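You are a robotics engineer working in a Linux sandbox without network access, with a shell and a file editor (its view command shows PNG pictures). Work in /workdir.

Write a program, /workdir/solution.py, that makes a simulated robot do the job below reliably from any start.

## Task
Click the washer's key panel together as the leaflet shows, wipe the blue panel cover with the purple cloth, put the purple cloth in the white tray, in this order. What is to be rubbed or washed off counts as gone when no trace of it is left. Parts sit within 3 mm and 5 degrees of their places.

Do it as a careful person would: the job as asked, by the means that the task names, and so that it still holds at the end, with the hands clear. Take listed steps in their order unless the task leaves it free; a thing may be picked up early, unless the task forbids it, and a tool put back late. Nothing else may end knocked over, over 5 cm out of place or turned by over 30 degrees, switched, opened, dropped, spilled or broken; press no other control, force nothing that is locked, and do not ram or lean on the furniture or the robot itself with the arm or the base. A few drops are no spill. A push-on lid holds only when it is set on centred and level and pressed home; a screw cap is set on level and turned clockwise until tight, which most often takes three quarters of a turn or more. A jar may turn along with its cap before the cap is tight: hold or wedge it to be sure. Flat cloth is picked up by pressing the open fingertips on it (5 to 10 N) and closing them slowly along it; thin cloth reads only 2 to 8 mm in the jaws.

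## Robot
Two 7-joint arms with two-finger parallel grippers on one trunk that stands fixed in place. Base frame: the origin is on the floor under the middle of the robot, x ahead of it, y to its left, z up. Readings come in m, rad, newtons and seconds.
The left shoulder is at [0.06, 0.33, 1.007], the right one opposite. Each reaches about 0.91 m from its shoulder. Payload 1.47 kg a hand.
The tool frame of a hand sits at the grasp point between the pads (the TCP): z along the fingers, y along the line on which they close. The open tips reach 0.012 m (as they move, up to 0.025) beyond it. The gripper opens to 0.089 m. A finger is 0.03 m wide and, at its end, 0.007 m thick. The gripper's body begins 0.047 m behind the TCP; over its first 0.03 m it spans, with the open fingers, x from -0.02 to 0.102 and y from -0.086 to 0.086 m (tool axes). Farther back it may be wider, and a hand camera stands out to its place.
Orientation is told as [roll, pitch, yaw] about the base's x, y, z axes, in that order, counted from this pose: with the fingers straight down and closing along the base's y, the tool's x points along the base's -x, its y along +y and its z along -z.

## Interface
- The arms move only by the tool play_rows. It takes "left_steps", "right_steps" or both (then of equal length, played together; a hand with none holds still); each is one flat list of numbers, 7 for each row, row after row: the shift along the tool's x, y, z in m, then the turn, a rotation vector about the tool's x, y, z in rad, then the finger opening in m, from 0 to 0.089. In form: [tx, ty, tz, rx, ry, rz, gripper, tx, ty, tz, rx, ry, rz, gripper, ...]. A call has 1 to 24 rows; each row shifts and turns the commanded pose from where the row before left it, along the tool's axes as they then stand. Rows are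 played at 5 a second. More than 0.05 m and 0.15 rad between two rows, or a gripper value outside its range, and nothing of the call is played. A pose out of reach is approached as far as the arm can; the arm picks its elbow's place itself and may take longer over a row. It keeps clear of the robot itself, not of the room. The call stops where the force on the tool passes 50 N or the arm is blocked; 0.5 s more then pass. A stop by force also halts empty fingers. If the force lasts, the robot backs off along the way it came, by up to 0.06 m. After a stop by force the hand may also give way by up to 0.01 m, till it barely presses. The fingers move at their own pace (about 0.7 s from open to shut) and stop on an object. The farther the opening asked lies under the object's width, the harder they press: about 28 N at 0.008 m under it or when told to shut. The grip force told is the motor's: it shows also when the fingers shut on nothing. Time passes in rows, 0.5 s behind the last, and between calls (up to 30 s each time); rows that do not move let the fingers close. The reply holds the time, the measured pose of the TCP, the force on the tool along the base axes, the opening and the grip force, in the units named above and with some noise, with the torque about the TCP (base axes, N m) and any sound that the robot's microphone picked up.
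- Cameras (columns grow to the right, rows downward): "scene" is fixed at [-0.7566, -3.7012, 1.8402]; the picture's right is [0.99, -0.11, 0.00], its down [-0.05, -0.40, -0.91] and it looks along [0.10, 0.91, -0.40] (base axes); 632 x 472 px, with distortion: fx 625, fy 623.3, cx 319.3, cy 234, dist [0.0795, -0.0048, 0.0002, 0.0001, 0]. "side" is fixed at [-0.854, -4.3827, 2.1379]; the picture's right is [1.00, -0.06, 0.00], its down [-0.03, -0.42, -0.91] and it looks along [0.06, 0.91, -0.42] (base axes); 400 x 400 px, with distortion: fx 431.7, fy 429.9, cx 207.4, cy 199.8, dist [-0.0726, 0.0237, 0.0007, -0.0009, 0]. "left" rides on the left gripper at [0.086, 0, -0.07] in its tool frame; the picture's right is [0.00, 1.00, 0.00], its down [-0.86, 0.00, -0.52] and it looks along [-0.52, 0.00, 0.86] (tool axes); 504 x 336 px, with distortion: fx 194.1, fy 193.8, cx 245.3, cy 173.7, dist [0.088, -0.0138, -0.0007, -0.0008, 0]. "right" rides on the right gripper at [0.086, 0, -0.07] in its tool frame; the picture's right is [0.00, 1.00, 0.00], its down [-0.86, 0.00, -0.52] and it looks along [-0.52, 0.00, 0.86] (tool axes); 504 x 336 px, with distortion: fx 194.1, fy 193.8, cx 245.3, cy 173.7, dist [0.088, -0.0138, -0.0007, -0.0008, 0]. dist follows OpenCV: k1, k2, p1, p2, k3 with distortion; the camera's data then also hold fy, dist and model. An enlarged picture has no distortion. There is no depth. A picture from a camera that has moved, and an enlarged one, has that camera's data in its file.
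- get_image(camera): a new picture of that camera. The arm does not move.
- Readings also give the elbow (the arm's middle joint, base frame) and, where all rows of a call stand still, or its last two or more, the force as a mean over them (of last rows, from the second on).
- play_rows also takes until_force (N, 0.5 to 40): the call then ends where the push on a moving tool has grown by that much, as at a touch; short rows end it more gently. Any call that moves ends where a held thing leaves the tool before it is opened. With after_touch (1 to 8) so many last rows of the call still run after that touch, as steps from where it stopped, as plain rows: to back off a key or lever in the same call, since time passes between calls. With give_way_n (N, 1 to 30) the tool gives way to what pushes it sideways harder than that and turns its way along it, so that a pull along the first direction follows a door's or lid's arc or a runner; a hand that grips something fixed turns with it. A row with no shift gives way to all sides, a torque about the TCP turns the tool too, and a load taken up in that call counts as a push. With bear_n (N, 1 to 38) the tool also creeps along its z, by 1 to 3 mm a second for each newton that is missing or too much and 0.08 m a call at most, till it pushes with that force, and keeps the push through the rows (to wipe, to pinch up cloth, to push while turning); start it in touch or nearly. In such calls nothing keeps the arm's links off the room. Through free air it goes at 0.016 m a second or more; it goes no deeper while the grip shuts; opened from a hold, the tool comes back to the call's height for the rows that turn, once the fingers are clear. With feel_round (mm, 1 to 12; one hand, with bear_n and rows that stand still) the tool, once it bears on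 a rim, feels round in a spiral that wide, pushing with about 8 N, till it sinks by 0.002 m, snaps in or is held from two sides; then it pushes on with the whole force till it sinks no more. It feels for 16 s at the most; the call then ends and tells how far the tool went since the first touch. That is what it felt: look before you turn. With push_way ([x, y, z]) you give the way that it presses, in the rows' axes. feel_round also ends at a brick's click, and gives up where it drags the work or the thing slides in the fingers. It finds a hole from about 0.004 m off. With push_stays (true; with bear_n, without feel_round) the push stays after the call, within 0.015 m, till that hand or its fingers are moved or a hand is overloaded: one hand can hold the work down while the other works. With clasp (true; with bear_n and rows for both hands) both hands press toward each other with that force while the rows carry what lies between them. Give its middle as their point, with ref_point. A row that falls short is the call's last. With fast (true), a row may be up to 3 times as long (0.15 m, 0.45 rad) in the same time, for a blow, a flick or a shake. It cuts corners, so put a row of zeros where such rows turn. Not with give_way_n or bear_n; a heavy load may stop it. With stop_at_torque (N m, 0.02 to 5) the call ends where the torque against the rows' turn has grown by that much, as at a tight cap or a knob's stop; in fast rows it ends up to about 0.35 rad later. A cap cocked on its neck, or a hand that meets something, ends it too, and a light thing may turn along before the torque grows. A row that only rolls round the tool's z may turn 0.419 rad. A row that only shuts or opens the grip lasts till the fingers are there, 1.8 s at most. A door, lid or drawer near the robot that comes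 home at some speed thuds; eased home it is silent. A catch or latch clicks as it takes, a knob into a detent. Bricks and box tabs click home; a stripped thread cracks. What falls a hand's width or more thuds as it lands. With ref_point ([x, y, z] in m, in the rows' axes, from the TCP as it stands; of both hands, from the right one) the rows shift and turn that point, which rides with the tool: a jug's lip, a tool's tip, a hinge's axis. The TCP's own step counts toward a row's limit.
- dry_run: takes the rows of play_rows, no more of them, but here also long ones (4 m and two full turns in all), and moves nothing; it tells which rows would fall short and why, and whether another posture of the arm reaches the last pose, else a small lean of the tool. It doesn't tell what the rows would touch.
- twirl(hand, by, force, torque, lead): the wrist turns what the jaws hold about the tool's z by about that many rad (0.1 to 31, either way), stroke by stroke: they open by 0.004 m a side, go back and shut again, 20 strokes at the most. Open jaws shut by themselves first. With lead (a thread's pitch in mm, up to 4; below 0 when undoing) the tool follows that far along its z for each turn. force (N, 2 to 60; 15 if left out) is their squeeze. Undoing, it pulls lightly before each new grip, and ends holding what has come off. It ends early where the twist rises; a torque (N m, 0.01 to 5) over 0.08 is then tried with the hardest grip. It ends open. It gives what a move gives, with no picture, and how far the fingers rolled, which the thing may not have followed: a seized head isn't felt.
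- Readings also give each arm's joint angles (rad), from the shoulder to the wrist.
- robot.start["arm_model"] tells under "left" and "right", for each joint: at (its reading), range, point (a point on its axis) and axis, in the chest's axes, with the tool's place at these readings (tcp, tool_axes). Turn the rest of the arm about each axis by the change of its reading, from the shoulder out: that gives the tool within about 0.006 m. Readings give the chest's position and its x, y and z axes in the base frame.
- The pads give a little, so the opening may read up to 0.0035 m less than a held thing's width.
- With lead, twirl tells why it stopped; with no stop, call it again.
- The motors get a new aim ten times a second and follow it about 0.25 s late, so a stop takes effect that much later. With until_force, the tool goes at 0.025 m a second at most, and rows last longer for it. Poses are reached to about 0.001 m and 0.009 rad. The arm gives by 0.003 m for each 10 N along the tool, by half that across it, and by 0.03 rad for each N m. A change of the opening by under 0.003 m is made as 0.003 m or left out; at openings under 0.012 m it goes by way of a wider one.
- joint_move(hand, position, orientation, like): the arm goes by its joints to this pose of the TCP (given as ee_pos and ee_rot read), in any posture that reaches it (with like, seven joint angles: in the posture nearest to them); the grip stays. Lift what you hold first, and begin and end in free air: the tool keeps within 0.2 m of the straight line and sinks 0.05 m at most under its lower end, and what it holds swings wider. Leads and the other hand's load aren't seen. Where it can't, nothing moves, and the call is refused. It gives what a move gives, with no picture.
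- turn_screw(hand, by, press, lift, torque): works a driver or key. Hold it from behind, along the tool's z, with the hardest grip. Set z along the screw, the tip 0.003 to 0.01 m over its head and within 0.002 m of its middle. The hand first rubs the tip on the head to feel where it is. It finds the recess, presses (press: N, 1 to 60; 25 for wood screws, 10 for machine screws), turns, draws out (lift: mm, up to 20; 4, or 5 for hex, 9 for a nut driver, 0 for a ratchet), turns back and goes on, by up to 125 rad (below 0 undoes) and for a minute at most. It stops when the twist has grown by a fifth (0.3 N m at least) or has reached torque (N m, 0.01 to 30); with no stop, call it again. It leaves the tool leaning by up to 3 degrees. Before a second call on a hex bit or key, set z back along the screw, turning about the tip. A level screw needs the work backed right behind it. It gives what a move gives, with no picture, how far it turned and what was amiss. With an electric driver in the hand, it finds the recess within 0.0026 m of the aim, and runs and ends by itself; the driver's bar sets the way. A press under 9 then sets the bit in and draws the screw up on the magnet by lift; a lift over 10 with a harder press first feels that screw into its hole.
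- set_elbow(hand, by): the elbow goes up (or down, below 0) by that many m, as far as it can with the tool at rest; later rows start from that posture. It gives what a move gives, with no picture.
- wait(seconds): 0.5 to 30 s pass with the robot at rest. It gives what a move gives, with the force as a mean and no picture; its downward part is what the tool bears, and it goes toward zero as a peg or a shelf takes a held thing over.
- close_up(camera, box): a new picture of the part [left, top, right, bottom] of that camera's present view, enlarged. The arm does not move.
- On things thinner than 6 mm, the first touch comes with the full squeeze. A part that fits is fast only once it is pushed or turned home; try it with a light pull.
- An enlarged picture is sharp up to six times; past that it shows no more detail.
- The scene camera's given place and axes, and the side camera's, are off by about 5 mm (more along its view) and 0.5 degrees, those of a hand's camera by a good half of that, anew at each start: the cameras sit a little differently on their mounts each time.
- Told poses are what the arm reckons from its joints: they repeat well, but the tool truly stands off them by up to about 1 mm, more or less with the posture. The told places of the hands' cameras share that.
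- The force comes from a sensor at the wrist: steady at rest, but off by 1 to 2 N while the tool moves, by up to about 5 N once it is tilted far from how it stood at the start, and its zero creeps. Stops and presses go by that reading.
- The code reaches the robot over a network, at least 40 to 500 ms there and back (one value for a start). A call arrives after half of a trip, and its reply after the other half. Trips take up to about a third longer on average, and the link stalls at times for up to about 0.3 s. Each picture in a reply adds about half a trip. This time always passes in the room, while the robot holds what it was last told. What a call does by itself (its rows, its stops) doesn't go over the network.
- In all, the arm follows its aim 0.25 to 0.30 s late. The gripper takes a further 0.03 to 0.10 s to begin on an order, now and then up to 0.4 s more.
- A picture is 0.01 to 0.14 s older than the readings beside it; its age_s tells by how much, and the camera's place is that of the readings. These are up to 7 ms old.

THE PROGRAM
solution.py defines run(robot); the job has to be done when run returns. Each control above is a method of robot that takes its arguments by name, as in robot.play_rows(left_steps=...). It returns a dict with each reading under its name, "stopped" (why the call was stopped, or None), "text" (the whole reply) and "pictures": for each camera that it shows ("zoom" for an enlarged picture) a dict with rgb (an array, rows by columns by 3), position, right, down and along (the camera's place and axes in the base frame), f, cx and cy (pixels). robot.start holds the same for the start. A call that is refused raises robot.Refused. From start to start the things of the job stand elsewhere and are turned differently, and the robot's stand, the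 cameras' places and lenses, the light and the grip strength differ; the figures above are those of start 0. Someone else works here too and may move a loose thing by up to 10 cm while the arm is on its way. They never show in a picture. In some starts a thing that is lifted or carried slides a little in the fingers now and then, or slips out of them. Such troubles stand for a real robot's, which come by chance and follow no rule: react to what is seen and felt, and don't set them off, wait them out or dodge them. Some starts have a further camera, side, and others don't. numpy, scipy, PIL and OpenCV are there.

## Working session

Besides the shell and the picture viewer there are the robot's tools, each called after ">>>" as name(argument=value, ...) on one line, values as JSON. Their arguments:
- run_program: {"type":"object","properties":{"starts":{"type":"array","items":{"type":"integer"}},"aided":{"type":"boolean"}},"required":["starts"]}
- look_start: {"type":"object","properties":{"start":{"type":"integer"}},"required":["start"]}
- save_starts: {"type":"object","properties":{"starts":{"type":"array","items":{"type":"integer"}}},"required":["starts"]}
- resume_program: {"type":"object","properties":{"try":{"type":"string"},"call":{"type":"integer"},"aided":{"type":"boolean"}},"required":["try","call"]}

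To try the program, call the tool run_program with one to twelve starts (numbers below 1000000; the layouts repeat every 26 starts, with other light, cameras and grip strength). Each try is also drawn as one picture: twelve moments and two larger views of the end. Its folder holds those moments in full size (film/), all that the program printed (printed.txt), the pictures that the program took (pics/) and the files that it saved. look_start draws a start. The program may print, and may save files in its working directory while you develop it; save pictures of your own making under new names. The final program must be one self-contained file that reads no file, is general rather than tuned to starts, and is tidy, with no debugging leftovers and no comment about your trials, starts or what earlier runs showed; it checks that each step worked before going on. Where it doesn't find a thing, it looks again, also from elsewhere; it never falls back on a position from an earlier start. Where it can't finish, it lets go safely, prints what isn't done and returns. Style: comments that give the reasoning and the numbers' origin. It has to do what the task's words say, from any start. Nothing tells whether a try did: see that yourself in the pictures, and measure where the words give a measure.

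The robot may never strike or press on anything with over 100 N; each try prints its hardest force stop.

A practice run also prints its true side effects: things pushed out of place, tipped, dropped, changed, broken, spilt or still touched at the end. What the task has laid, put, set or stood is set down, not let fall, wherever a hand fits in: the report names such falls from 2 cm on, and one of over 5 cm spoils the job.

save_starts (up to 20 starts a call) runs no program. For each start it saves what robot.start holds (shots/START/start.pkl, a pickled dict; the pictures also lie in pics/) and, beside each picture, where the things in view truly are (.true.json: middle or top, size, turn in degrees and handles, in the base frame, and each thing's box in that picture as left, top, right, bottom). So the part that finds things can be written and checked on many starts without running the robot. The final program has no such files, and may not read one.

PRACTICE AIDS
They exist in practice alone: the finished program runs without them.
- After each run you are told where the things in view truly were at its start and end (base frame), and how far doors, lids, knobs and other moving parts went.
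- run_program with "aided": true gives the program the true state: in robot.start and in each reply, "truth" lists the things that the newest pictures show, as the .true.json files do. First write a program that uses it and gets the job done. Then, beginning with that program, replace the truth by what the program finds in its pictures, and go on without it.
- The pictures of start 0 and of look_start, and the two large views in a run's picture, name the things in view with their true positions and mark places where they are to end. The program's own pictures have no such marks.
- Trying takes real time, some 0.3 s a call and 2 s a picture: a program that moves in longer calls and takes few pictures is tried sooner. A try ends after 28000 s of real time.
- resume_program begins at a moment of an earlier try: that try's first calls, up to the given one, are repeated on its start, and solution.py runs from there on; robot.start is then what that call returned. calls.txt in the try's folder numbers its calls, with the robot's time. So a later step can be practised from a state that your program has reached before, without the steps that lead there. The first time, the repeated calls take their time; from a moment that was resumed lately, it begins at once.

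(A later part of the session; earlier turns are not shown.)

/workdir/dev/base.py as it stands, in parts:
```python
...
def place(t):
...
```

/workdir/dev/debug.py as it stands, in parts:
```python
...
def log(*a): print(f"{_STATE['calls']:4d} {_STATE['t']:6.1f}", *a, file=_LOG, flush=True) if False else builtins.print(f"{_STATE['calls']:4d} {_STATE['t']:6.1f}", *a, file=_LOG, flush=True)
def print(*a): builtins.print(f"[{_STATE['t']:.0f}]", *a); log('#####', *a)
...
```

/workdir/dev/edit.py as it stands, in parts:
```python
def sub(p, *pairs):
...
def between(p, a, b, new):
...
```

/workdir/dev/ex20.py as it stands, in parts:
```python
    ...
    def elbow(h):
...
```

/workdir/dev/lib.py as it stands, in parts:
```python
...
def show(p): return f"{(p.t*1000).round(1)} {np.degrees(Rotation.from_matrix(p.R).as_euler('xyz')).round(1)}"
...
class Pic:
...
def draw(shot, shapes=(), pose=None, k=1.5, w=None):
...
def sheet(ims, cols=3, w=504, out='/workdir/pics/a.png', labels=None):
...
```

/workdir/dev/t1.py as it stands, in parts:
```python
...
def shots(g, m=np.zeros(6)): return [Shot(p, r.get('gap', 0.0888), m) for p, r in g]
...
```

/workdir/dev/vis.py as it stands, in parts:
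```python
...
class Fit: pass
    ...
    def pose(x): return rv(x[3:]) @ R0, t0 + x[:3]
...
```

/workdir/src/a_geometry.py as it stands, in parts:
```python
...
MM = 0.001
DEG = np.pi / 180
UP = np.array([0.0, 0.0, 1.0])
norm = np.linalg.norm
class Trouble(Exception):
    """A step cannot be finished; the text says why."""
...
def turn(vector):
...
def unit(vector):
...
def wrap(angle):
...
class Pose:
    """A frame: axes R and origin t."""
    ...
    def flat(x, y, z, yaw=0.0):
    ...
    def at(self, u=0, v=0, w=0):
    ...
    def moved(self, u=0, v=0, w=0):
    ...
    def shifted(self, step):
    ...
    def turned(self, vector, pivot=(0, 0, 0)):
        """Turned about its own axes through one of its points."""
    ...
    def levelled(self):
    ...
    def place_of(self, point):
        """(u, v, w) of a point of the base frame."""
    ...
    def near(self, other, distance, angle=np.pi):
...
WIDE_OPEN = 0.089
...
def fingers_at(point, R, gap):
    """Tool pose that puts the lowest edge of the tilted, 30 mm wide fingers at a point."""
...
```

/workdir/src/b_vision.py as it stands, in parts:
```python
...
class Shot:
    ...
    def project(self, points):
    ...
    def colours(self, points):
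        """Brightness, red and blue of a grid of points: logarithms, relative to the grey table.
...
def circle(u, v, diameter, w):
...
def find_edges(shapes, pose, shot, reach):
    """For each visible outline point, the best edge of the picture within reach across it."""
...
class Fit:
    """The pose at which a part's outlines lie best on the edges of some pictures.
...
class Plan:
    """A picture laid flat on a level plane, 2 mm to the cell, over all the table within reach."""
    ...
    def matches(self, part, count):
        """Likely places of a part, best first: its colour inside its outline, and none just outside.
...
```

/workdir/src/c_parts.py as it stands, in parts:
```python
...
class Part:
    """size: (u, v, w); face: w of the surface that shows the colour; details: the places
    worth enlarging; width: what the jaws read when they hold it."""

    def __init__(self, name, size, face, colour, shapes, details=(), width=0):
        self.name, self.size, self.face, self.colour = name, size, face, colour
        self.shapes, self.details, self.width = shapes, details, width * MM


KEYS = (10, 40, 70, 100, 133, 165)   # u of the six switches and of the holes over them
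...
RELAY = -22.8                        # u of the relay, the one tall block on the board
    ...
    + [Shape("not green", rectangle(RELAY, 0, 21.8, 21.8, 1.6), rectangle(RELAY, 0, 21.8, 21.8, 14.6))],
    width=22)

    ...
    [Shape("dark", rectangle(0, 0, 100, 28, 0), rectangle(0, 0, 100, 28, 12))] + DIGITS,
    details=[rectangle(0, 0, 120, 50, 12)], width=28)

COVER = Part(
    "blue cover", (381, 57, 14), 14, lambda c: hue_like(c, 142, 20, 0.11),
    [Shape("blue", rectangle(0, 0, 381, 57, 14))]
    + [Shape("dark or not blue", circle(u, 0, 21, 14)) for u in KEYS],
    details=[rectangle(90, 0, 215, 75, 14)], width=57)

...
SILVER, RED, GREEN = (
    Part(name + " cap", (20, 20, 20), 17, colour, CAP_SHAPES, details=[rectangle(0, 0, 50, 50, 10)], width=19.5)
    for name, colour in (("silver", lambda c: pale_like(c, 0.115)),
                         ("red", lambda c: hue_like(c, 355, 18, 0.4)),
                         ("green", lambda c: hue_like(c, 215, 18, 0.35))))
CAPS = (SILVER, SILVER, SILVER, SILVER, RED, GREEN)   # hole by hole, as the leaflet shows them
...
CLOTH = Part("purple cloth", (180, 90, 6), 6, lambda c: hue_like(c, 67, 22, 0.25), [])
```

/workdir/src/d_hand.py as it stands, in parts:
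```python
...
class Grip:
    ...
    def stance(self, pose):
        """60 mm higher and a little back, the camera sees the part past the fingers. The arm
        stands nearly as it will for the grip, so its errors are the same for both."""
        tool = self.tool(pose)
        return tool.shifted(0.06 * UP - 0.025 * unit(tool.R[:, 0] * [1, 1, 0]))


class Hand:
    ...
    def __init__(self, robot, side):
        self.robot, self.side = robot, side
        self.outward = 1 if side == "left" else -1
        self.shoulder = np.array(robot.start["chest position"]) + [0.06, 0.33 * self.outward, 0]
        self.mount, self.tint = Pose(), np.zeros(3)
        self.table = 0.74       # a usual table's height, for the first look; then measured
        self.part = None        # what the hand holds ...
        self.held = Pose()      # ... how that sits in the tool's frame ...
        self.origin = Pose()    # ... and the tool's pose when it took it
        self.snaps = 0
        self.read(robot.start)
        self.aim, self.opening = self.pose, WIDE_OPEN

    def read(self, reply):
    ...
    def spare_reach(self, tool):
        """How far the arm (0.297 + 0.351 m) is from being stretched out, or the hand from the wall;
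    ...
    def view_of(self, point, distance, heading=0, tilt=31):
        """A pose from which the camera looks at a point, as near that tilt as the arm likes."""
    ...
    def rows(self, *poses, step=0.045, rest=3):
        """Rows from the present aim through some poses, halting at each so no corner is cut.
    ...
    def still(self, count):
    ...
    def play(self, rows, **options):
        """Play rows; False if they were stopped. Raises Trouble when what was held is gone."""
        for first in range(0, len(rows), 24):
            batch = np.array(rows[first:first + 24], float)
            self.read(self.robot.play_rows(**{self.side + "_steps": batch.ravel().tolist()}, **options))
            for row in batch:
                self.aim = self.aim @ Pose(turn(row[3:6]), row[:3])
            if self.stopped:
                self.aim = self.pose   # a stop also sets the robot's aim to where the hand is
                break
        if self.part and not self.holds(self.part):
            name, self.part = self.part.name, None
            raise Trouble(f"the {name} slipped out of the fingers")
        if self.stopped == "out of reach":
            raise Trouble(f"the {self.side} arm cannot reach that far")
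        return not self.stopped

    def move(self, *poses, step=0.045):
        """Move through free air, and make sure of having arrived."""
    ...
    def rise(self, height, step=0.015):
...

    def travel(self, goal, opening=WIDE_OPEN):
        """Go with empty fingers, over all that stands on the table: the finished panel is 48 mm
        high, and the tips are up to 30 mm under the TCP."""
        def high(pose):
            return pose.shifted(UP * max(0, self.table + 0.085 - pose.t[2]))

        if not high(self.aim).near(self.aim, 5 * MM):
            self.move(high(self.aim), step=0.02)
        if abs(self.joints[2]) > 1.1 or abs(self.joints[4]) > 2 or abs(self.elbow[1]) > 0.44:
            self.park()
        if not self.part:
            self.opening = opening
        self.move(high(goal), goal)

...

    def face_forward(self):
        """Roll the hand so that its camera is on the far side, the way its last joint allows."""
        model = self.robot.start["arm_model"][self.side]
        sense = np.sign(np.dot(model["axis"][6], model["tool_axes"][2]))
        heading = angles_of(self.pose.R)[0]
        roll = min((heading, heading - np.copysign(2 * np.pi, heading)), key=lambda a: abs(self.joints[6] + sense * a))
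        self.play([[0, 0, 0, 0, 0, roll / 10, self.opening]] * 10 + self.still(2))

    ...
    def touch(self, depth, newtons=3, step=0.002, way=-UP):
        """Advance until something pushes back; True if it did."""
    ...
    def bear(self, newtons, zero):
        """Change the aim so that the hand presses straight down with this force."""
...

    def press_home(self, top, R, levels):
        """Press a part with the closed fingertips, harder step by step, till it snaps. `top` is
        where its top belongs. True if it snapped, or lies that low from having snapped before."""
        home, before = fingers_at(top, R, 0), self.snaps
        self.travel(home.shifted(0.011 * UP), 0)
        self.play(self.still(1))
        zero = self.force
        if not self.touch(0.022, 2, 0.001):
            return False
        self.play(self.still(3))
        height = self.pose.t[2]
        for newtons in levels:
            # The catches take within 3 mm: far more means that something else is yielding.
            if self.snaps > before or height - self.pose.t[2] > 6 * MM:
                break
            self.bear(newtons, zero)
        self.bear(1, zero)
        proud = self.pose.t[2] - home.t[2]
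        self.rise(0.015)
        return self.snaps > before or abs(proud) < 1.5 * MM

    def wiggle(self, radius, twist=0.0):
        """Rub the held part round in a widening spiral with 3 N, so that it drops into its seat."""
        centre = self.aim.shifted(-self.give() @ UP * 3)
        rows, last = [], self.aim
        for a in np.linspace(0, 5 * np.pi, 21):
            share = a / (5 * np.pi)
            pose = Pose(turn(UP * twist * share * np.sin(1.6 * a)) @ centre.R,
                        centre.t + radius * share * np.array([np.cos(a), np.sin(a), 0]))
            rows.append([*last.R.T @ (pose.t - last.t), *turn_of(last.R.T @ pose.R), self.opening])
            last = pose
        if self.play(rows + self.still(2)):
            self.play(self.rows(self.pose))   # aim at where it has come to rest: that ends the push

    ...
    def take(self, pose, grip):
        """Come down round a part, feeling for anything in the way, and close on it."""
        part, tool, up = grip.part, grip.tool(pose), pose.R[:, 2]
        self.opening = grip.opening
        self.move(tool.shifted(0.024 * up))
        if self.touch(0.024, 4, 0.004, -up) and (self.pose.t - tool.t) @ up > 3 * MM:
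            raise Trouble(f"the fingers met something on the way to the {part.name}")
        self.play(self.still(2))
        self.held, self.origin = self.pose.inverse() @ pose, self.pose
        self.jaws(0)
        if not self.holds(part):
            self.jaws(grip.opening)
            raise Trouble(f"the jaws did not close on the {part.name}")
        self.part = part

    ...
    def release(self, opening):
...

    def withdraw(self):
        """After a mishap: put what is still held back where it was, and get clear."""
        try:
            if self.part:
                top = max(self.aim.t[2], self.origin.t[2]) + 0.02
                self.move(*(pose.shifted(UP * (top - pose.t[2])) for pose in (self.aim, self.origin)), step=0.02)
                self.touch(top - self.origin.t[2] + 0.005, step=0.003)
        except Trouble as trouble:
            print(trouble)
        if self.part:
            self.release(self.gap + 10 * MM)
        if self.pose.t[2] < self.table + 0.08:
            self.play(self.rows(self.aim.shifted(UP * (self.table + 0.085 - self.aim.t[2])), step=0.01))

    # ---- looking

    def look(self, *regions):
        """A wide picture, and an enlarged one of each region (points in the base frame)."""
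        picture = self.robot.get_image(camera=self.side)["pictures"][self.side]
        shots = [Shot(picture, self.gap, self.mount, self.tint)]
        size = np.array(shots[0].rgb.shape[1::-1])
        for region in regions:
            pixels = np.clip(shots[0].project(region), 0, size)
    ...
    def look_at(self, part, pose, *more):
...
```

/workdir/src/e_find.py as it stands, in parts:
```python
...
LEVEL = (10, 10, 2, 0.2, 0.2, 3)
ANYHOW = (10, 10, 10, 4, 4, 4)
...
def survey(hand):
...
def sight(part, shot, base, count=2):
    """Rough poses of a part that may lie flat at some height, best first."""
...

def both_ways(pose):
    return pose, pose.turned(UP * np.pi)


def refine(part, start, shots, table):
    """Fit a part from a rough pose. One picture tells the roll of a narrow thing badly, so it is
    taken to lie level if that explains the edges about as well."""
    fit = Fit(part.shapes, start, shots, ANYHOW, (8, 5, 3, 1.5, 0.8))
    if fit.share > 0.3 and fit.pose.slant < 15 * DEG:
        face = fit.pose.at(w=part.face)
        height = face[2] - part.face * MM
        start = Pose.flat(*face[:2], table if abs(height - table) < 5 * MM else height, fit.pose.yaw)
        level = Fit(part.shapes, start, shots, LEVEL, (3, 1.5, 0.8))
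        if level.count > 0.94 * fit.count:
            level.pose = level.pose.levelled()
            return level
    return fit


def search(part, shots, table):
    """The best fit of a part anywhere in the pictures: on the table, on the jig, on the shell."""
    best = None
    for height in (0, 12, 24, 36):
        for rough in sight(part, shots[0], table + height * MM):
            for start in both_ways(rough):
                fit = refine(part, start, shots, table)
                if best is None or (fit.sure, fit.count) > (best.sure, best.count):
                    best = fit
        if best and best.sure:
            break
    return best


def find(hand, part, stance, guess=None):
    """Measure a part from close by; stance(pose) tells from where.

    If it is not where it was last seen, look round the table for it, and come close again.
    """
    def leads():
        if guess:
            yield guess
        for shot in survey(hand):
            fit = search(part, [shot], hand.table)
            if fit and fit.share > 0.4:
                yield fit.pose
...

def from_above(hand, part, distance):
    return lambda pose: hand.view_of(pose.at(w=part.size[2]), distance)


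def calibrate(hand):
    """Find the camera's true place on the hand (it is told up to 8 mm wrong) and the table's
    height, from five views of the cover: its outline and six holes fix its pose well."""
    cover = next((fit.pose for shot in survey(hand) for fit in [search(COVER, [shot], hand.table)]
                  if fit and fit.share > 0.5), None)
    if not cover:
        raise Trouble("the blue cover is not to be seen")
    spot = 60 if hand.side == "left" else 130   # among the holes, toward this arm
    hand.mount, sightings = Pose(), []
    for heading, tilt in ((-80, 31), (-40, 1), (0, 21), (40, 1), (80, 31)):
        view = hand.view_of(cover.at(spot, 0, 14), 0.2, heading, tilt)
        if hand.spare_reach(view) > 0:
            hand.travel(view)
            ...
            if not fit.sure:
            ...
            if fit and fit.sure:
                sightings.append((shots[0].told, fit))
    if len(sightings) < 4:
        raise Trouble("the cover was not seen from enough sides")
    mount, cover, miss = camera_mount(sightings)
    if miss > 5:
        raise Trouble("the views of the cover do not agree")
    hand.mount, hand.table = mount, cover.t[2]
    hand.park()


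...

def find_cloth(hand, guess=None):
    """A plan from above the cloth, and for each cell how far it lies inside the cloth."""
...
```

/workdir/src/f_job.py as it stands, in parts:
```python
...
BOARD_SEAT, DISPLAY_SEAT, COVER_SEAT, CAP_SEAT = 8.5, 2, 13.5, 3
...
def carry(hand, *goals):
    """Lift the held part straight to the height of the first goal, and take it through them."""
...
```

View /workdir/pics/a.png

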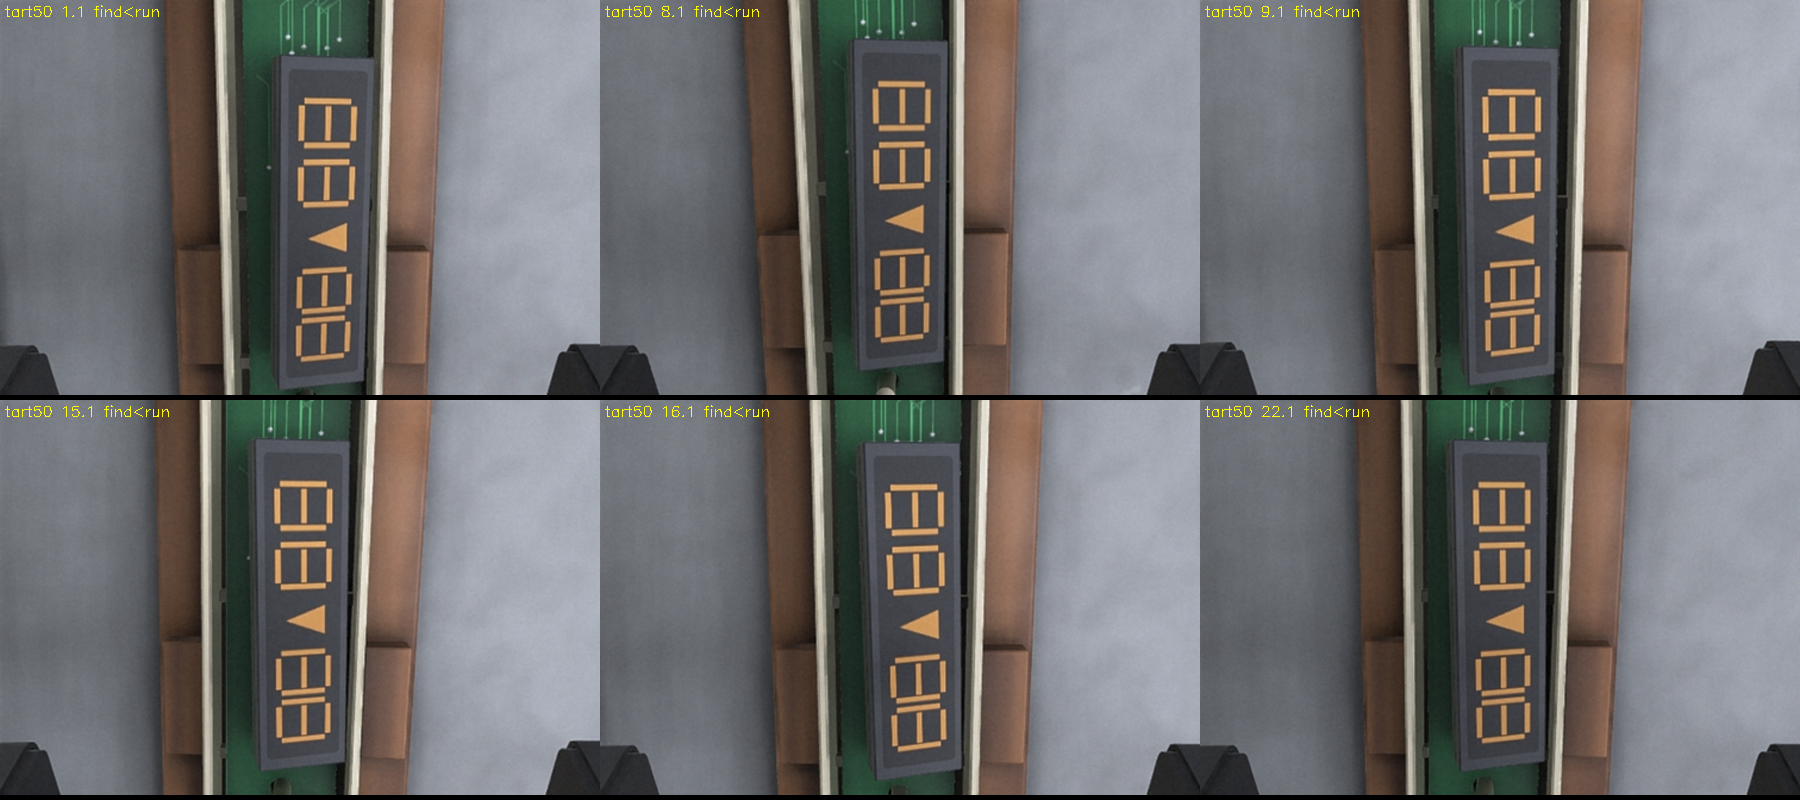

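```bash
cd /workdir && cp -r src src_v1 && cat dev/edit.py && cat > dev/t_caps.py <<'EOF'
exec(open('/workdir/dev/lib.py').read())
import re
# statistics for telling filled from empty holes
for run in sorted(glob.glob('/workdir/runs/030_start*')):
    name = os.path.basename(run)
    L = open(run + '/log.txt').read().split('\n')
    done = 0; out = {0: [], 1: []}
    for i, l in enumerate(L):
        if 'Done: the' in l and 'cap in' in l: done += 1
        m = re.search(r'PIC (\d+) right caps_in_holes', l)
        if m and done in (0, 2, 4, 5, 6):
            p = Pic(name, int(m.group(1)))
            v = [float(x) for x in re.findall(r'-?\d+\.?\d*', L[i+1].split('fit cover')[1].split('moved')[0])]
            start = Pose.flat(v[0]/1000, v[1]/1000, v[2]/1000, v[5]*DEG)
            f = Fit(COVER.shapes[:1] + COVER.shapes[1+done:], start, p.shots, (3, 3, 1, 0.2, 0.2, 0.3), (3, 1.5, 0.8))
            c = []
            for u, part in zip(KEYS, CAPS):
                ring = f.pose.moved(u, 0, CAP_SEAT).carry(circle(0, 0, 15, 19))[None]
                c.append(part.colour(p.shots[1].colours(ring)).mean())
            if done in (0, 6) or 1: out[0] += c[done:]; out[1] += c[:done]; last = (done, round(f.share, 2), show(f.pose))
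    if out[0]: print(name, 'empty max', round(max(out[0]), 2), 'filled min', round(min(out[1]), 2), last)
EOF
python dev/t_caps.py; grep -h "press_home" runs/030_start4[5789]/log.txt | grep "^ *[0-9]* *[0-9.]* L" | sed 's/ q=\[[^]]*\]//; s/  */ /g' | cut -c1-150 | head -24
```

```text
def sub(p, *pairs):
    p = '/workdir/src/' + p + '.py'; s = open(p).read()
    for a, b in pairs:
        assert s.count(a) == 1, (p, s.count(a), a)
        s = s.replace(a, b)
    open(p, 'w').write(s)
def between(p, a, b, new):
    p = '/workdir/src/' + p + '.py'; s = open(p).read()
    i = s.index(a); j = s.index(b, i) if b else len(s)
    open(p, 'w').write(s[:i] + new + s[j:])
030_start45 empty max 0.18 filled min 0.84 (6, np.float64(0.99), '[760.8  49.6 766.3] [  0.   -0.  -90.3]')
030_start47 empty max 0.2 filled min 0.85 (6, np.float64(1.0), '[760.   49.8 766. ] [ -0.   -0.1 -90.1]')
030_start48 empty max 0.18 filled min 0.82 (6, np.float64(1.0), '[760.7  49.7 768.3] [  0.   -0.1 -90.1]')
030_start49 empty max 0.17 filled min 0.87 (6, np.float64(0.99), '[760.4  50.4 767.9] [  0.1   0.  -90.4]')
030_start51 empty max 0.15 filled min 0.79 (6, np.float64(0.97), '[760.3  50.7 767.2] [ -0.   -0.2 -90.6]')
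030_start52 empty max 0.21 filled min 0.78 (5, np.float64(0.93), '[760.   51.2 767.6] [ -0.    0.2 -90.1]')
 125 190.1 L travel<press_home n=4 p=[761.3 151.7 825.3] a=[-89.9 19.1 -0.4] d=[-0.1 0.1 0.1] gap=44.9 F=[0.2 0.8 0.1] e=0.31
 126 192.0 L travel<press_home n=6 p=[761.8 147. 813.6] a=[-89.9 20. -0.3] d=[-0. -0. -0.5] gap=0.0 F=[0.3 0.3 0.5] e=0.31
 127 192.8 L press_home<fit_display n=1 p=[761.8 147. 813.8] a=[-89.9 20. -0.3] d=[-0. -0. -0.1] gap=0.0 F=[0.1 0.2 0.4] e=0.31
 128 196.0 L touch<press_home n=22 p=[762.4 146.9 805.3] a=[-89.9 20. -0.3] d=[0. 0. 0.] gap=0.0 F=[-0.1 0.2 0.9] e=0.31 stopped in row 13
 129 197.2 L press_home<fit_display n=3 p=[762.5 147.1 805.3] a=[-89.9 20. -0.3] d=[0.1 0.2 0. ] gap=0.0 F=[0. 0.3 0.7] e=0.31
 130 199.1 L bear<press_home n=6 p=[762. 147.1 805.1] a=[-90. 20.1 0.2] d=[ 2.1 -0.5 7.4] gap=0.0 F=[-0.3 0.7 8. ] e=0.31
 131 200.9 L bear<press_home n=6 p=[761.4 147.3 804.7] a=[-90.3 20.3 0.9] d=[ 3.8 -1.2 13.4] gap=0.0 F=[ 1.5 -0.4 14.1] e=0.31
 132 202.5 L bear<press_home n=5 p=[761.4 147.5 804.6] a=[-90.2 20.3 0.9] d=[ 4.4 -1. 17. ] gap=0.0 F=[-0.5 0. 17.8] e=0.31
 133 204.2 L bear<press_home n=5 p=[761.5 147.4 803.6] a=[-90.3 20.4 1.3] d=[ 6.3 -1.3 20.7] gap=0.0 F=[ 1.3 -0.6 21.7] e=0.31 heard: snap
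 134 207.0 L bear<press_home n=11 p=[761.9 146.7 803.9] a=[-89.8 20.1 -0.1] d=[-0.5 0.2 0.7] gap=0.0 F=[0.3 2. 2.7] e=0.31
 135 208.4 L rise<press_home n=4 p=[761.6 146.3 817.6] a=[-89.8 20.2 -0.2] d=[-0.8 -0.2 -0.6] gap=0.0 F=[-0.1 0.5 0.4] e=0.31
 161 242.5 L travel<press_home n=5 p=[761.9 80.5 824.9] a=[-89.9 29.8 0. ] d=[ 0.5 -0.5 -0.3] gap=74.3 F=[0.2 0.4 0.6] e=0.27
 162 244.3 L travel<press_home n=6 p=[761.9 58.7 818.4] a=[-90.2 29.8 -0.2] d=[-0. 0. -0.3] gap=0.0 F=[-0.1 0.9 0.2] e=0.26
 163 245.1 L press_home<fit_cover n=1 p=[761.9 58.7 818.5] a=[-90.2 29.8 -0.2] d=[-0. 0. -0.1] gap=0.0 F=[-0.2 0.9 0.1] e=0.26
 164 247.8 L touch<press_home n=22 p=[762.3 59.1 810. ] a=[-90.2 29.8 -0.2] d=[0. 0. 0.] gap=0.0 F=[0. 0.9 1.2] e=0.26 stopped in row 11
 165 249.1 L press_home<fit_cover n=3 p=[762.3 59.1 810. ] a=[-90.2 29.8 -0.2] d=[0. 0. 0.] gap=0.0 F=[0. 0.8 0.8] e=0.26
 166 250.9 L bear<press_home n=6 p=[761.8 59.2 809.7] a=[-90.5 29.9 0.4] d=[ 1.8 -0.8 7.1] gap=0.0 F=[0.2 1.1 8. ] e=0.26
 167 252.7 L bear<press_home n=6 p=[761.6 59.2 809.8] a=[-90.8 30.2 1. ] d=[ 3.6 -1.8 14.4] gap=0.0 F=[ 0.8 0.5 14.5] e=0.26
 168 254.3 L bear<press_home n=5 p=[761.4 59.4 809.6] a=[-91. 30.3 1.3] d=[ 4.3 -1.9 18.6] gap=0.0 F=[ 0.4 0.1 18.1] e=0.26
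 169 255.9 L bear<press_home n=5 p=[761.1 59.3 808.2] a=[-91.1 30.3 1.6] d=[ 5.2 -2.1 22. ] gap=0.0 F=[-0.2 1.3 22.1] e=0.26 heard: snap
 170 258.7 L bear<press_home n=11 p=[761.7 59. 808.9] a=[-90.2 29.8 -0.1] d=[-1. -0. 1.2] gap=0.0 F=[0.2 0.7 2.9] e=0.26
 171 260.1 L rise<press_home n=4 p=[761.9 58.2 822.8] a=[-90.2 29.8 -0.2] d=[-0.8 -0.8 0.1] gap=0.0 F=[0.2 0.9 0.2] e=0.26
 137 215.8 L travel<press_home n=4 p=[758.3 154.1 824.5] a=[-89.9 19.2 -0.1] d=[-0.3 0.3 -0.1] gap=45.1 F=[-0.2 -0.2 0. ] e=0.31
 138 217.6 L travel<press_home n=6 p=[757.8 147.9 811.6] a=[-90.4 19.9 -0.1] d=[-0.5 -0.2 -0.6] gap=0.0 F=[-0.3 -0.5 0.1] e=0.31
```

```bash
cd /workdir && cat > dev/e1.py <<'EOF'
exec(open('/workdir/dev/edit.py').read())
# ---------------- parts
sub('c_parts',
 ('''    """size: (u, v, w); face: w of the surface that shows the colour; details: the places
    worth enlarging; width: what the jaws read when they hold it."""

    def __init__(self, name, size, face, colour, shapes, details=(), width=0):
        self.name, self.size, self.face, self.colour = name, size, face, colour
        self.shapes, self.details, self.width = shapes, details, width * MM
''', '''    """size: (u, v, w); face: w of the surface that shows the colour; details: the places worth
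    enlarging; width: what the jaws read when they hold it; top: a flat place to press on."""

    def __init__(self, name, size, face, colour, shapes, details=(), width=0, top=None):
        self.name, self.size, self.face, self.colour = name, size, face, colour
        self.shapes, self.details, self.width, self.top = shapes, details, width * MM, top
'''),
 ("    width=22)", "    width=22, top=(RELAY, 0, 14.6))"),
 ("width=28)", "width=28, top=(0, 0, 12))"),
 ("width=57)", "width=57, top=(-12, 0, 14))"))

# ---------------- hand
sub('d_hand',
 ('''        """60 mm higher and a little back, the camera sees the part past the fingers. The arm
        stands nearly as it will for the grip, so its errors are the same for both."""
        tool = self.tool(pose)
''', '''        """60 mm higher and a little back, the camera sees the part past the fingers. The arm
        stands nearly as it will for the grip, so its errors are the same for both."""
        tool = self.tool(pose.levelled())
'''),
 ('''        self.snaps = 0
''', '''        self.snaps = 0
        self.other, self.parked = None, False
'''),
 ('''        for first in range(0, len(rows), 24):
''', '''        self.parked = False
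        for first in range(0, len(rows), 24):
'''))
between('d_hand', '    def travel(self', '    def face_forward', '''    def lifted(self, pose, height):
        """A pose raised to at least this height over the table, and drawn in if the arm is too short."""
        pose = pose.shifted(UP * max(0, self.table + height - pose.t[2]))
        wrist = self.wrist(pose)
        return pose.shifted(-unit(wrist * [1, 1, 0]) * max(norm(wrist) - 0.642, 0))

    def travel(self, goal, opening=WIDE_OPEN):
        """Go over all that stands on the table, with the other arm out of the way. The finished
        panel is 48 mm high, and the tips are up to 30 mm under the TCP."""
        if not self.other.parked:
            self.other.park()
        if self.aim.t[2] < self.table + 0.085:
            self.move(self.lifted(self.aim, 0.09), step=0.02)
        if abs(self.joints[2]) > 1.1 or abs(self.joints[4]) > 2 or abs(self.elbow[1]) > 0.44:
            self.park()
        if not self.part:
            self.opening = opening
        self.move(self.lifted(goal, 0.09), goal)

    def park(self):
        """Get out of the way, and into a plain posture: with many moves the elbow drifts sideways,
        till the shoulder or the wrist flips over and comes near the end of its range."""
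        if self.aim.t[2] < self.table + 0.15:   # a joint move may sink by 0.05 m
            self.play(self.rows(self.lifted(self.aim, 0.09), self.lifted(self.aim, 0.16), step=0.03))
        self.read(self.robot.joint_move(hand=self.side, position=[0.52, 0.35 * self.outward, self.table + 0.22],
                                        orientation=[0, 0, np.pi], like=[0, 0.1, 0, 2, 0, 1.1, 0]))
        self.aim, self.parked = self.pose, not self.stopped
        if self.stopped:
            raise Trouble(f"the {self.side} arm was stopped: {self.stopped}")

''')
between('d_hand', '    def press_home', '    def wiggle', '''    def feel_for(self, top, R, spread=0.0):
        """Set the fingertips lightly on a place. Returns what the sensor reads in free air."""
        self.travel(fingers_at(top + 0.011 * UP, R, spread), spread)
        self.play(self.still(1))
        zero = self.force
        if not self.touch(0.022, 2, 0.001):
            raise Trouble("the fingertips find nothing where the part was seen")
        self.play(self.still(3))
        return zero

    def press_home(self, top, R, levels):
        """Press a part with the closed fingertips, harder step by step, till it snaps. `top` is
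        where its top belongs. True if it snapped, or lies that low from having snapped before."""
        before, zero = self.snaps, self.feel_for(top, R)
        height = self.pose.t[2]
        for newtons in levels:
            # The catches take within 3 mm: far more means that something else is yielding.
            if self.snaps > before or height - self.pose.t[2] > 6 * MM:
                break
            self.bear(newtons, zero)
        self.bear(1, zero)
        proud = self.pose.t[2] - fingers_at(top, R, 0).t[2]
        self.rise(0.015)
        return self.snaps > before or abs(proud) < 1.5 * MM

    def drag(self, top, R, spread, way, twist=0.0):
        """Draw a part along by its top: the pads grip better than what it lies on. The push of
        4 N is renewed every 8 mm, as the part may sink off what it leans on."""
        zero = self.feel_for(top, R, spread)
        count = int(norm(way) / 0.008) + 1
        for _ in range(count):
            self.bear(4, np.r_[self.force[:2], zero[2]])
            goal = Pose(turn(UP * twist / count) @ self.aim.R, self.aim.t + way / count)
            if not self.play(self.rows(goal, step=0.002), until_force=8):
                break

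''')
sub('d_hand',
 ('''        if self.touch(0.024, 4, 0.004, -up) and (self.pose.t - tool.t) @ up > 3 * MM:
            raise Trouble(f"the fingers met something on the way to the {part.name}")
''', '''        if self.touch(0.024, 4, 0.004, -up):
            tips = self.pose.t - fingers_at(np.zeros(3), self.pose.R, self.gap).t
            if pose.place_of(tips)[2] > part.size[2] - 3:
                raise Trouble(f"the fingers met something on the way to the {part.name}")
'''))
between('d_hand', '    def withdraw', '    # ---- looking', '''    def withdraw(self):
        """After a mishap: put what is still held back where it was, and get clear."""
        try:
            if self.part:
                top = max(self.aim.t[2], self.origin.t[2]) + 0.02 - self.table
                self.move(self.lifted(self.aim, top), self.lifted(self.origin, top), step=0.02)
                self.move(self.origin.shifted(0.02 * UP), step=0.02)
                self.touch(0.025, step=0.003)
        except Trouble as trouble:
            print(f"  {trouble}")
        if self.part:
            self.release(self.gap + (0.035 if self.part is CLOTH else 0.01))
        if self.aim.t[2] < self.table + 0.085:
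            self.play(self.rows(self.lifted(self.aim, 0.09), step=0.01))

''')

# ---------------- finding
between('e_find', 'def refine', 'def from_above', '''def refine(part, start, shots, table):
    """Fit a part from a rough pose. A narrow thing is taken to lie level if that explains the
    edges about as well, since its roll is the least certain."""
    fit = Fit(part.shapes, start, shots, ANYHOW, (8, 5, 3, 1.5, 0.8))
    if fit.share > 0.3 and fit.pose.slant < 15 * DEG:
        face = fit.pose.at(w=part.face)
        height = face[2] - part.face * MM
        start = Pose.flat(*face[:2], table if abs(height - table) < 5 * MM else height, fit.pose.yaw)
        level = Fit(part.shapes, start, shots, LEVEL, (3, 1.5, 0.8))
        if level.count > 0.94 * fit.count:
            level.pose = level.pose.levelled()
            return level
    return fit


def search(part, shots, table):
    """The best fit of a part anywhere in the pictures: on the table, on the jig, on the shell;
    level, else leaning to either side, or shifted by one key along its row."""
    best = None
    for roll, shift in ((0, 0), (22, 0), (-22, 0), (0, 31), (0, -31)):
        for height in (0, 12, 24, 36):
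            for rough in sight(part, shots[0], table + height * MM):
                for start in both_ways(rough.turned([roll * DEG, 0, 0], (0, 0, part.face)).moved(shift)):
                    fit = refine(part, start, shots, table)
                    if best is None or (fit.sure, fit.count) > (best.sure, best.count):
                        best = fit
            if best and best.sure:
                return best
    return best


def find(hand, part, stance, guess=None):
    """Measure a part from close by: from stance(pose), and from 50 mm nearer the robot, since
    it takes two views to tell how high it lies and how it leans.

    If it is not where it was last seen, look round the table for it, and come close again.
    """
    def leads():
        if guess:
            yield guess
        for shot in survey(hand):
            fit = search(part, [shot], hand.table)
            if fit and fit.share > 0.4:
                yield fit.pose

    for lead in leads():
        for _ in range(3):
            views = [view for view in (stance(lead), hand.view_of(lead.t, 0.2)) if hand.spare_reach(view) > 0]
            if not views:
                break
            shots = []
            for back in (0.05, 0):
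                hand.travel(views[0].shifted((-back, 0, 0)))
                shots = hand.look_at(part, lead) + shots
            fit = refine(part, lead, shots, hand.table)
            if not fit.sure:
                fit = search(part, shots, hand.table)
            if not fit or fit.share < 0.4:
                break
            if fit.sure and fit.pose.near(lead, 12 * MM) and abs(wrap(fit.pose.yaw - lead.yaw)) < 8 * DEG:
                return fit.pose
            lead = fit.pose
    raise Trouble(f"the {part.name} is not to be found within the {hand.side} hand's reach")


''')
sub('e_find',
 ('''def both_ways(pose):
    return pose, pose.turned(UP * np.pi)
''', '''def both_ways(pose):
    return pose, pose.turned(UP * np.pi)
'''),
 ('''                sightings.append((shots[0].told, fit))
''', '''                sightings.append((shots[0].told, fit))
                cover = fit.pose
'''),
 ('''    hand.mount, hand.table = mount, cover.t[2]
    hand.park()
''', '''    hand.mount, hand.table = mount, cover.t[2]
'''),
 ('''def find_cloth(hand''', '''def cap_in(part, lead, shot):
    """The pose of a cap that stands or lies at about the lead's place; None if there is none."""
    middle = (0, 0, 10)
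    fit = Fit(part.shapes, lead, [shot], (5, 5, 4, 0.05, 0.05, 0.05))
    if fit.share > 0.75:
        # Upside down, it shows its socket: 5.5 mm across, and far darker than its underside.
        socket, round_it = (shot.colours(fit.pose.carry(circle(0, 0, size, 19))[None])[..., 0].mean()
                            for size in (3, 13))
        return fit.pose.turned([np.pi * (socket < round_it - 0.35), 0, 0], middle)
    starts = (lead.turned(UP * yaw * DEG).turned([0, np.pi / 2, 0], middle) for yaw in range(0, 360, 30))
    fit = max((Fit(part.shapes[:1], start, [shot], (4, 5, 5, 20, 5, 0.05), pivot=middle) for start in starts),
              key=lambda fit: fit.share)
    return fit.pose if fit.share > 0.75 else None


def find_cloth(hand'''))
EOF
python dev/e1.py && cat > dev/t_cap2.py <<'EOF'
exec(open('/workdir/dev/lib.py').read())
ims=[]; labels=[]
for run, n, part in [('031_start40', 3, RED), ('031_start40', 4, GREEN)] + [('031_start40', n, SILVER) for n in (5,6,7,8)] + [('030_start52', n, GREEN) for n in (66, 69, 71, 73, 75, 77)]:
    p = Pic(run, n)
    if len(p.shots) < 2: continue
    m = Plan(p.shots[1], p.table + 0.017).matches(part, 3)
    leads = sight(part, p.shots[1], p.table, 1)
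    if not leads: print(n, 'no lead', m); continue
    t=time.time(); c = cap_in(part, leads[0], p.shots[1]); t=time.time()-t
    lead = leads[0]; shot = p.shots[1]; middle=(0,0,10)
    up = Fit(part.shapes, lead, [shot], (5, 5, 4, 0.05, 0.05, 0.05))
    sock = [shot.colours(up.pose.carry(circle(0, 0, size, 19))[None])[..., 0].mean() for size in (3, 13)]
    fs = [Fit(part.shapes[:1], lead.turned(UP * yaw * DEG).turned([0, np.pi / 2, 0], middle), [shot], (4, 5, 5, 20, 5, 0.05), pivot=middle) for yaw in range(0,360,30)]
    print(n, part.name, [round(s,2) for s,_ in m], 'up', round(up.share,2), 'sock', round(sock[0]-sock[1],2), np.round([f.share for f in fs],2), c and ((c.at(w=10)*1000).round(1), c.R[:,2].round(2)), round(t,2))
    if c: ims.append(draw(shot, part.shapes[:1], c, w=450)); labels.append(f'{n} {c.R[:,2].round(1)}')
sheet(ims, 4, 450, labels=labels)
EOF
python dev/t_cap2.py
```

```text
3 red cap [np.float64(0.84)] up 0.97 sock 0.0 [0.6  0.65 0.68 0.64 0.44 0.57 0.63 0.66 0.67 0.5  0.65 0.58] (array([611.6, -54. , 750.3]), array([0., 0., 1.])) 0.03
4 green cap [np.float64(0.83)] up 0.91 sock 0.01 [0.62 0.66 0.58 0.59 0.57 0.59 0.52 0.55 0.63 0.51 0.6  0.61] (array([644.3,  -6.8, 751.7]), array([ 0., -0.,  1.])) 0.03
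5 silver cap [np.float64(0.82)] up 0.94 sock -0.02 [0.62 0.73 0.69 0.62 0.62 0.71 0.68 0.54 0.78 0.59 0.64 0.65] (array([698.4, -31.1, 752.1]), array([0., 0., 1.])) 0.03
6 silver cap [np.float64(0.73), np.float64(0.39)] up 0.82 sock -1.34 [0.44 0.49 0.63 0.67 0.64 0.54 0.55 0.63 0.52 0.59 0.56 0.57] (array([638.4, -97.2, 745.1]), array([ 0., -0., -1.])) 0.04
7 silver cap [np.float64(0.79)] up 0.74 sock 0.05 [0.83 0.81 0.57 0.84 0.82 0.55 0.8  0.8  0.49 0.99 0.92 0.53] (array([ 667.8, -124.8,  750.8]), array([ 0.33, -0.94, -0.05])) 0.25
8 silver cap [np.float64(0.84)] up 0.72 sock 0.08 [0.94 0.63 0.73 0.8  0.55 0.86 0.85 0.54 0.77 0.72 0.64 0.91] (array([604.6,   4.7, 750.9]), array([ 0.95, -0.29, -0.06])) 0.35
66 green cap [np.float64(0.79)] up 0.93 sock -0.07 [0.58 0.66 0.66 0.5  0.57 0.52 0.5  0.59 0.5  0.59 0.55 0.57] (array([ 645.1, -313.5,  751.9]), array([ 0., -0.,  1.])) 0.03
69 green cap [np.float64(0.71)] up 0.68 sock -0.11 [0.49 0.76 0.74 0.47 0.75 0.81 0.58 0.86 0.65 0.46 0.8  0.79] (array([ 664.1, -167.7,  752.1]), array([-0.8 , -0.6 ,  0.02])) 0.24
71 green cap [np.float64(0.71)] up 0.73 sock -0.11 [0.43 0.79 0.65 0.37 0.84 0.75 0.43 0.79 0.84 0.4  0.78 0.82] (array([ 664.2, -167.3,  752. ]), array([-0.79, -0.6 ,  0.07])) 0.22
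73 green cap [np.float64(0.74)] up 0.68 sock -0.11 [0.51 0.73 0.61 0.36 0.83 0.78 0.48 0.84 0.83 0.49 0.75 0.78] (array([ 664.2, -167.6,  752.2]), array([-0.8 , -0.6 ,  0.04])) 0.28
75 green cap [np.float64(0.76)] up 0.62 sock -0.1 [0.47 0.81 0.7  0.41 0.81 0.84 0.51 0.87 0.84 0.46 0.73 0.8 ] (array([ 664.3, -167.8,  751.7]), array([-0.79, -0.61,  0.02])) 0.28
77 green cap [np.float64(0.71)] up 0.61 sock -0.11 [0.46 0.78 0.59 0.46 0.75 0.78 0.43 0.77 0.78 0.47 0.79 0.79] (array([ 663.8, -167.9,  747.6]), array([ 0.61, -0.79, -0.04])) 0.25
```

```bash
cd /workdir && cat > dev/t_cap3.py <<'EOF'
exec(open('/workdir/dev/lib.py').read())
def tight(shapes, pose, shot, tol):
    e = find_edges(shapes, pose, shot, 0.8*MM)
    miss = ((shot.project(pose.carry(e[0])) - e[1]) * e[2]).sum(1) / e[3]
    return ((e[4] > 0) * np.exp(-0.5*(miss/(tol*MM))**2)).mean()
ims=[]; labels=[]
for run, n, part in [('031_start40', 3, RED), ('031_start40', 4, GREEN)] + [('031_start40', n, SILVER) for n in (5,6,7,8)] + [('030_start52', n, GREEN) for n in (66, 69, 71, 73, 75, 77)]:
    p = Pic(run, n)
    lead = sight(part, p.shots[1], p.table, 1)[0]; shot = p.shots[1]; middle=(0,0,10)
    up = Fit(part.shapes, lead, [shot], (5, 5, 4, 0.05, 0.05, 0.05))
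    fs = [Fit(part.shapes[:1], lead.turned(UP * yaw * DEG).turned([0, np.pi / 2, 0], middle), [shot], (2, 5, 5, 20, 1, 0.05), (4,2,1.2,0.6,0.4), pivot=middle) for yaw in range(0,360,30)]
    sc = [tight(part.shapes[:1], f.pose, shot, 0.15) for f in fs]
    order = np.argsort(sc)[::-1]
    print(n, part.name, 'up', round(tight(part.shapes[:1], up.pose, shot, 0.15),2), round(tight(part.shapes[1:], up.pose, shot, 0.15),2), [(round(sc[i],2), int(np.degrees(np.arctan2(fs[i].pose.R[1,2], fs[i].pose.R[0,2])))) for i in order[:7]])
    if n in (7, 8, 69, 77, 6, 5):
        im = draw(shot, part.shapes[:1], fs[order[0]].pose if n not in (5, 6) else up.pose, w=1100); h, w = im.shape[:2]
        ims.append(im[h//2-200:h//2+200, w//2-300:w//2+300]); labels.append(n)
sheet(ims, 3, 600, labels=labels)
EOF
python dev/t_cap3.py | sed 's/np.float64//g'
```

```text
3 red cap up 0.8 0.59 [((0.41), -126), ((0.39), 119), ((0.38), -145), ((0.36), -35), ((0.35), 51), ((0.32), -62), ((0.31), -173)]
4 green cap up 0.84 0.57 [((0.34), 120), ((0.33), -115), ((0.32), 60), ((0.32), 31), ((0.31), 150), ((0.3), -149), ((0.3), -179)]
5 silver cap up 0.92 0.55 [((0.34), 59), ((0.34), 159), ((0.33), 87), ((0.32), -63), ((0.3), -119), ((0.29), -93), ((0.28), 3)]
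6 silver cap up 0.57 0.55 [((0.38), -93), ((0.38), 88), ((0.35), -149), ((0.34), -65), ((0.32), -21), ((0.3), 113), ((0.3), 176)]
7 silver cap up 0.52 0.29 [((0.67), -70), ((0.67), -70), ((0.62), 109), ((0.61), 109), ((0.52), -160), ((0.52), -160), ((0.37), 19)]
8 silver cap up 0.44 0.42 [((0.68), 163), ((0.68), 163), ((0.67), -16), ((0.67), -17), ((0.57), 72), ((0.56), 72), ((0.47), -107)]
66 green cap up 0.82 0.58 [((0.35), -128), ((0.33), 31), ((0.33), -152), ((0.32), 118), ((0.32), 54), ((0.31), 145), ((0.28), -32)]
69 green cap up 0.42 0.35 [((0.65), -143), ((0.63), -143), ((0.57), 36), ((0.53), 126), ((0.52), 126), ((0.46), 37), ((0.43), -51)]
71 green cap up 0.46 0.45 [((0.62), -143), ((0.61), -143), ((0.58), 36), ((0.52), 126), ((0.42), -51), ((0.42), -51), ((0.37), 133)]
73 green cap up 0.36 0.32 [((0.62), -143), ((0.61), -142), ((0.58), 36), ((0.51), 126), ((0.5), 127), ((0.41), -51), ((0.4), -51)]
75 green cap up 0.37 0.23 [((0.65), -143), ((0.62), -142), ((0.55), 36), ((0.55), 126), ((0.51), 127), ((0.45), 36), ((0.4), -51)]
77 green cap up 0.43 0.22 [((0.63), -143), ((0.6), -143), ((0.53), 36), ((0.52), 126), ((0.51), -52), ((0.5), -52), ((0.5), 125)]
```

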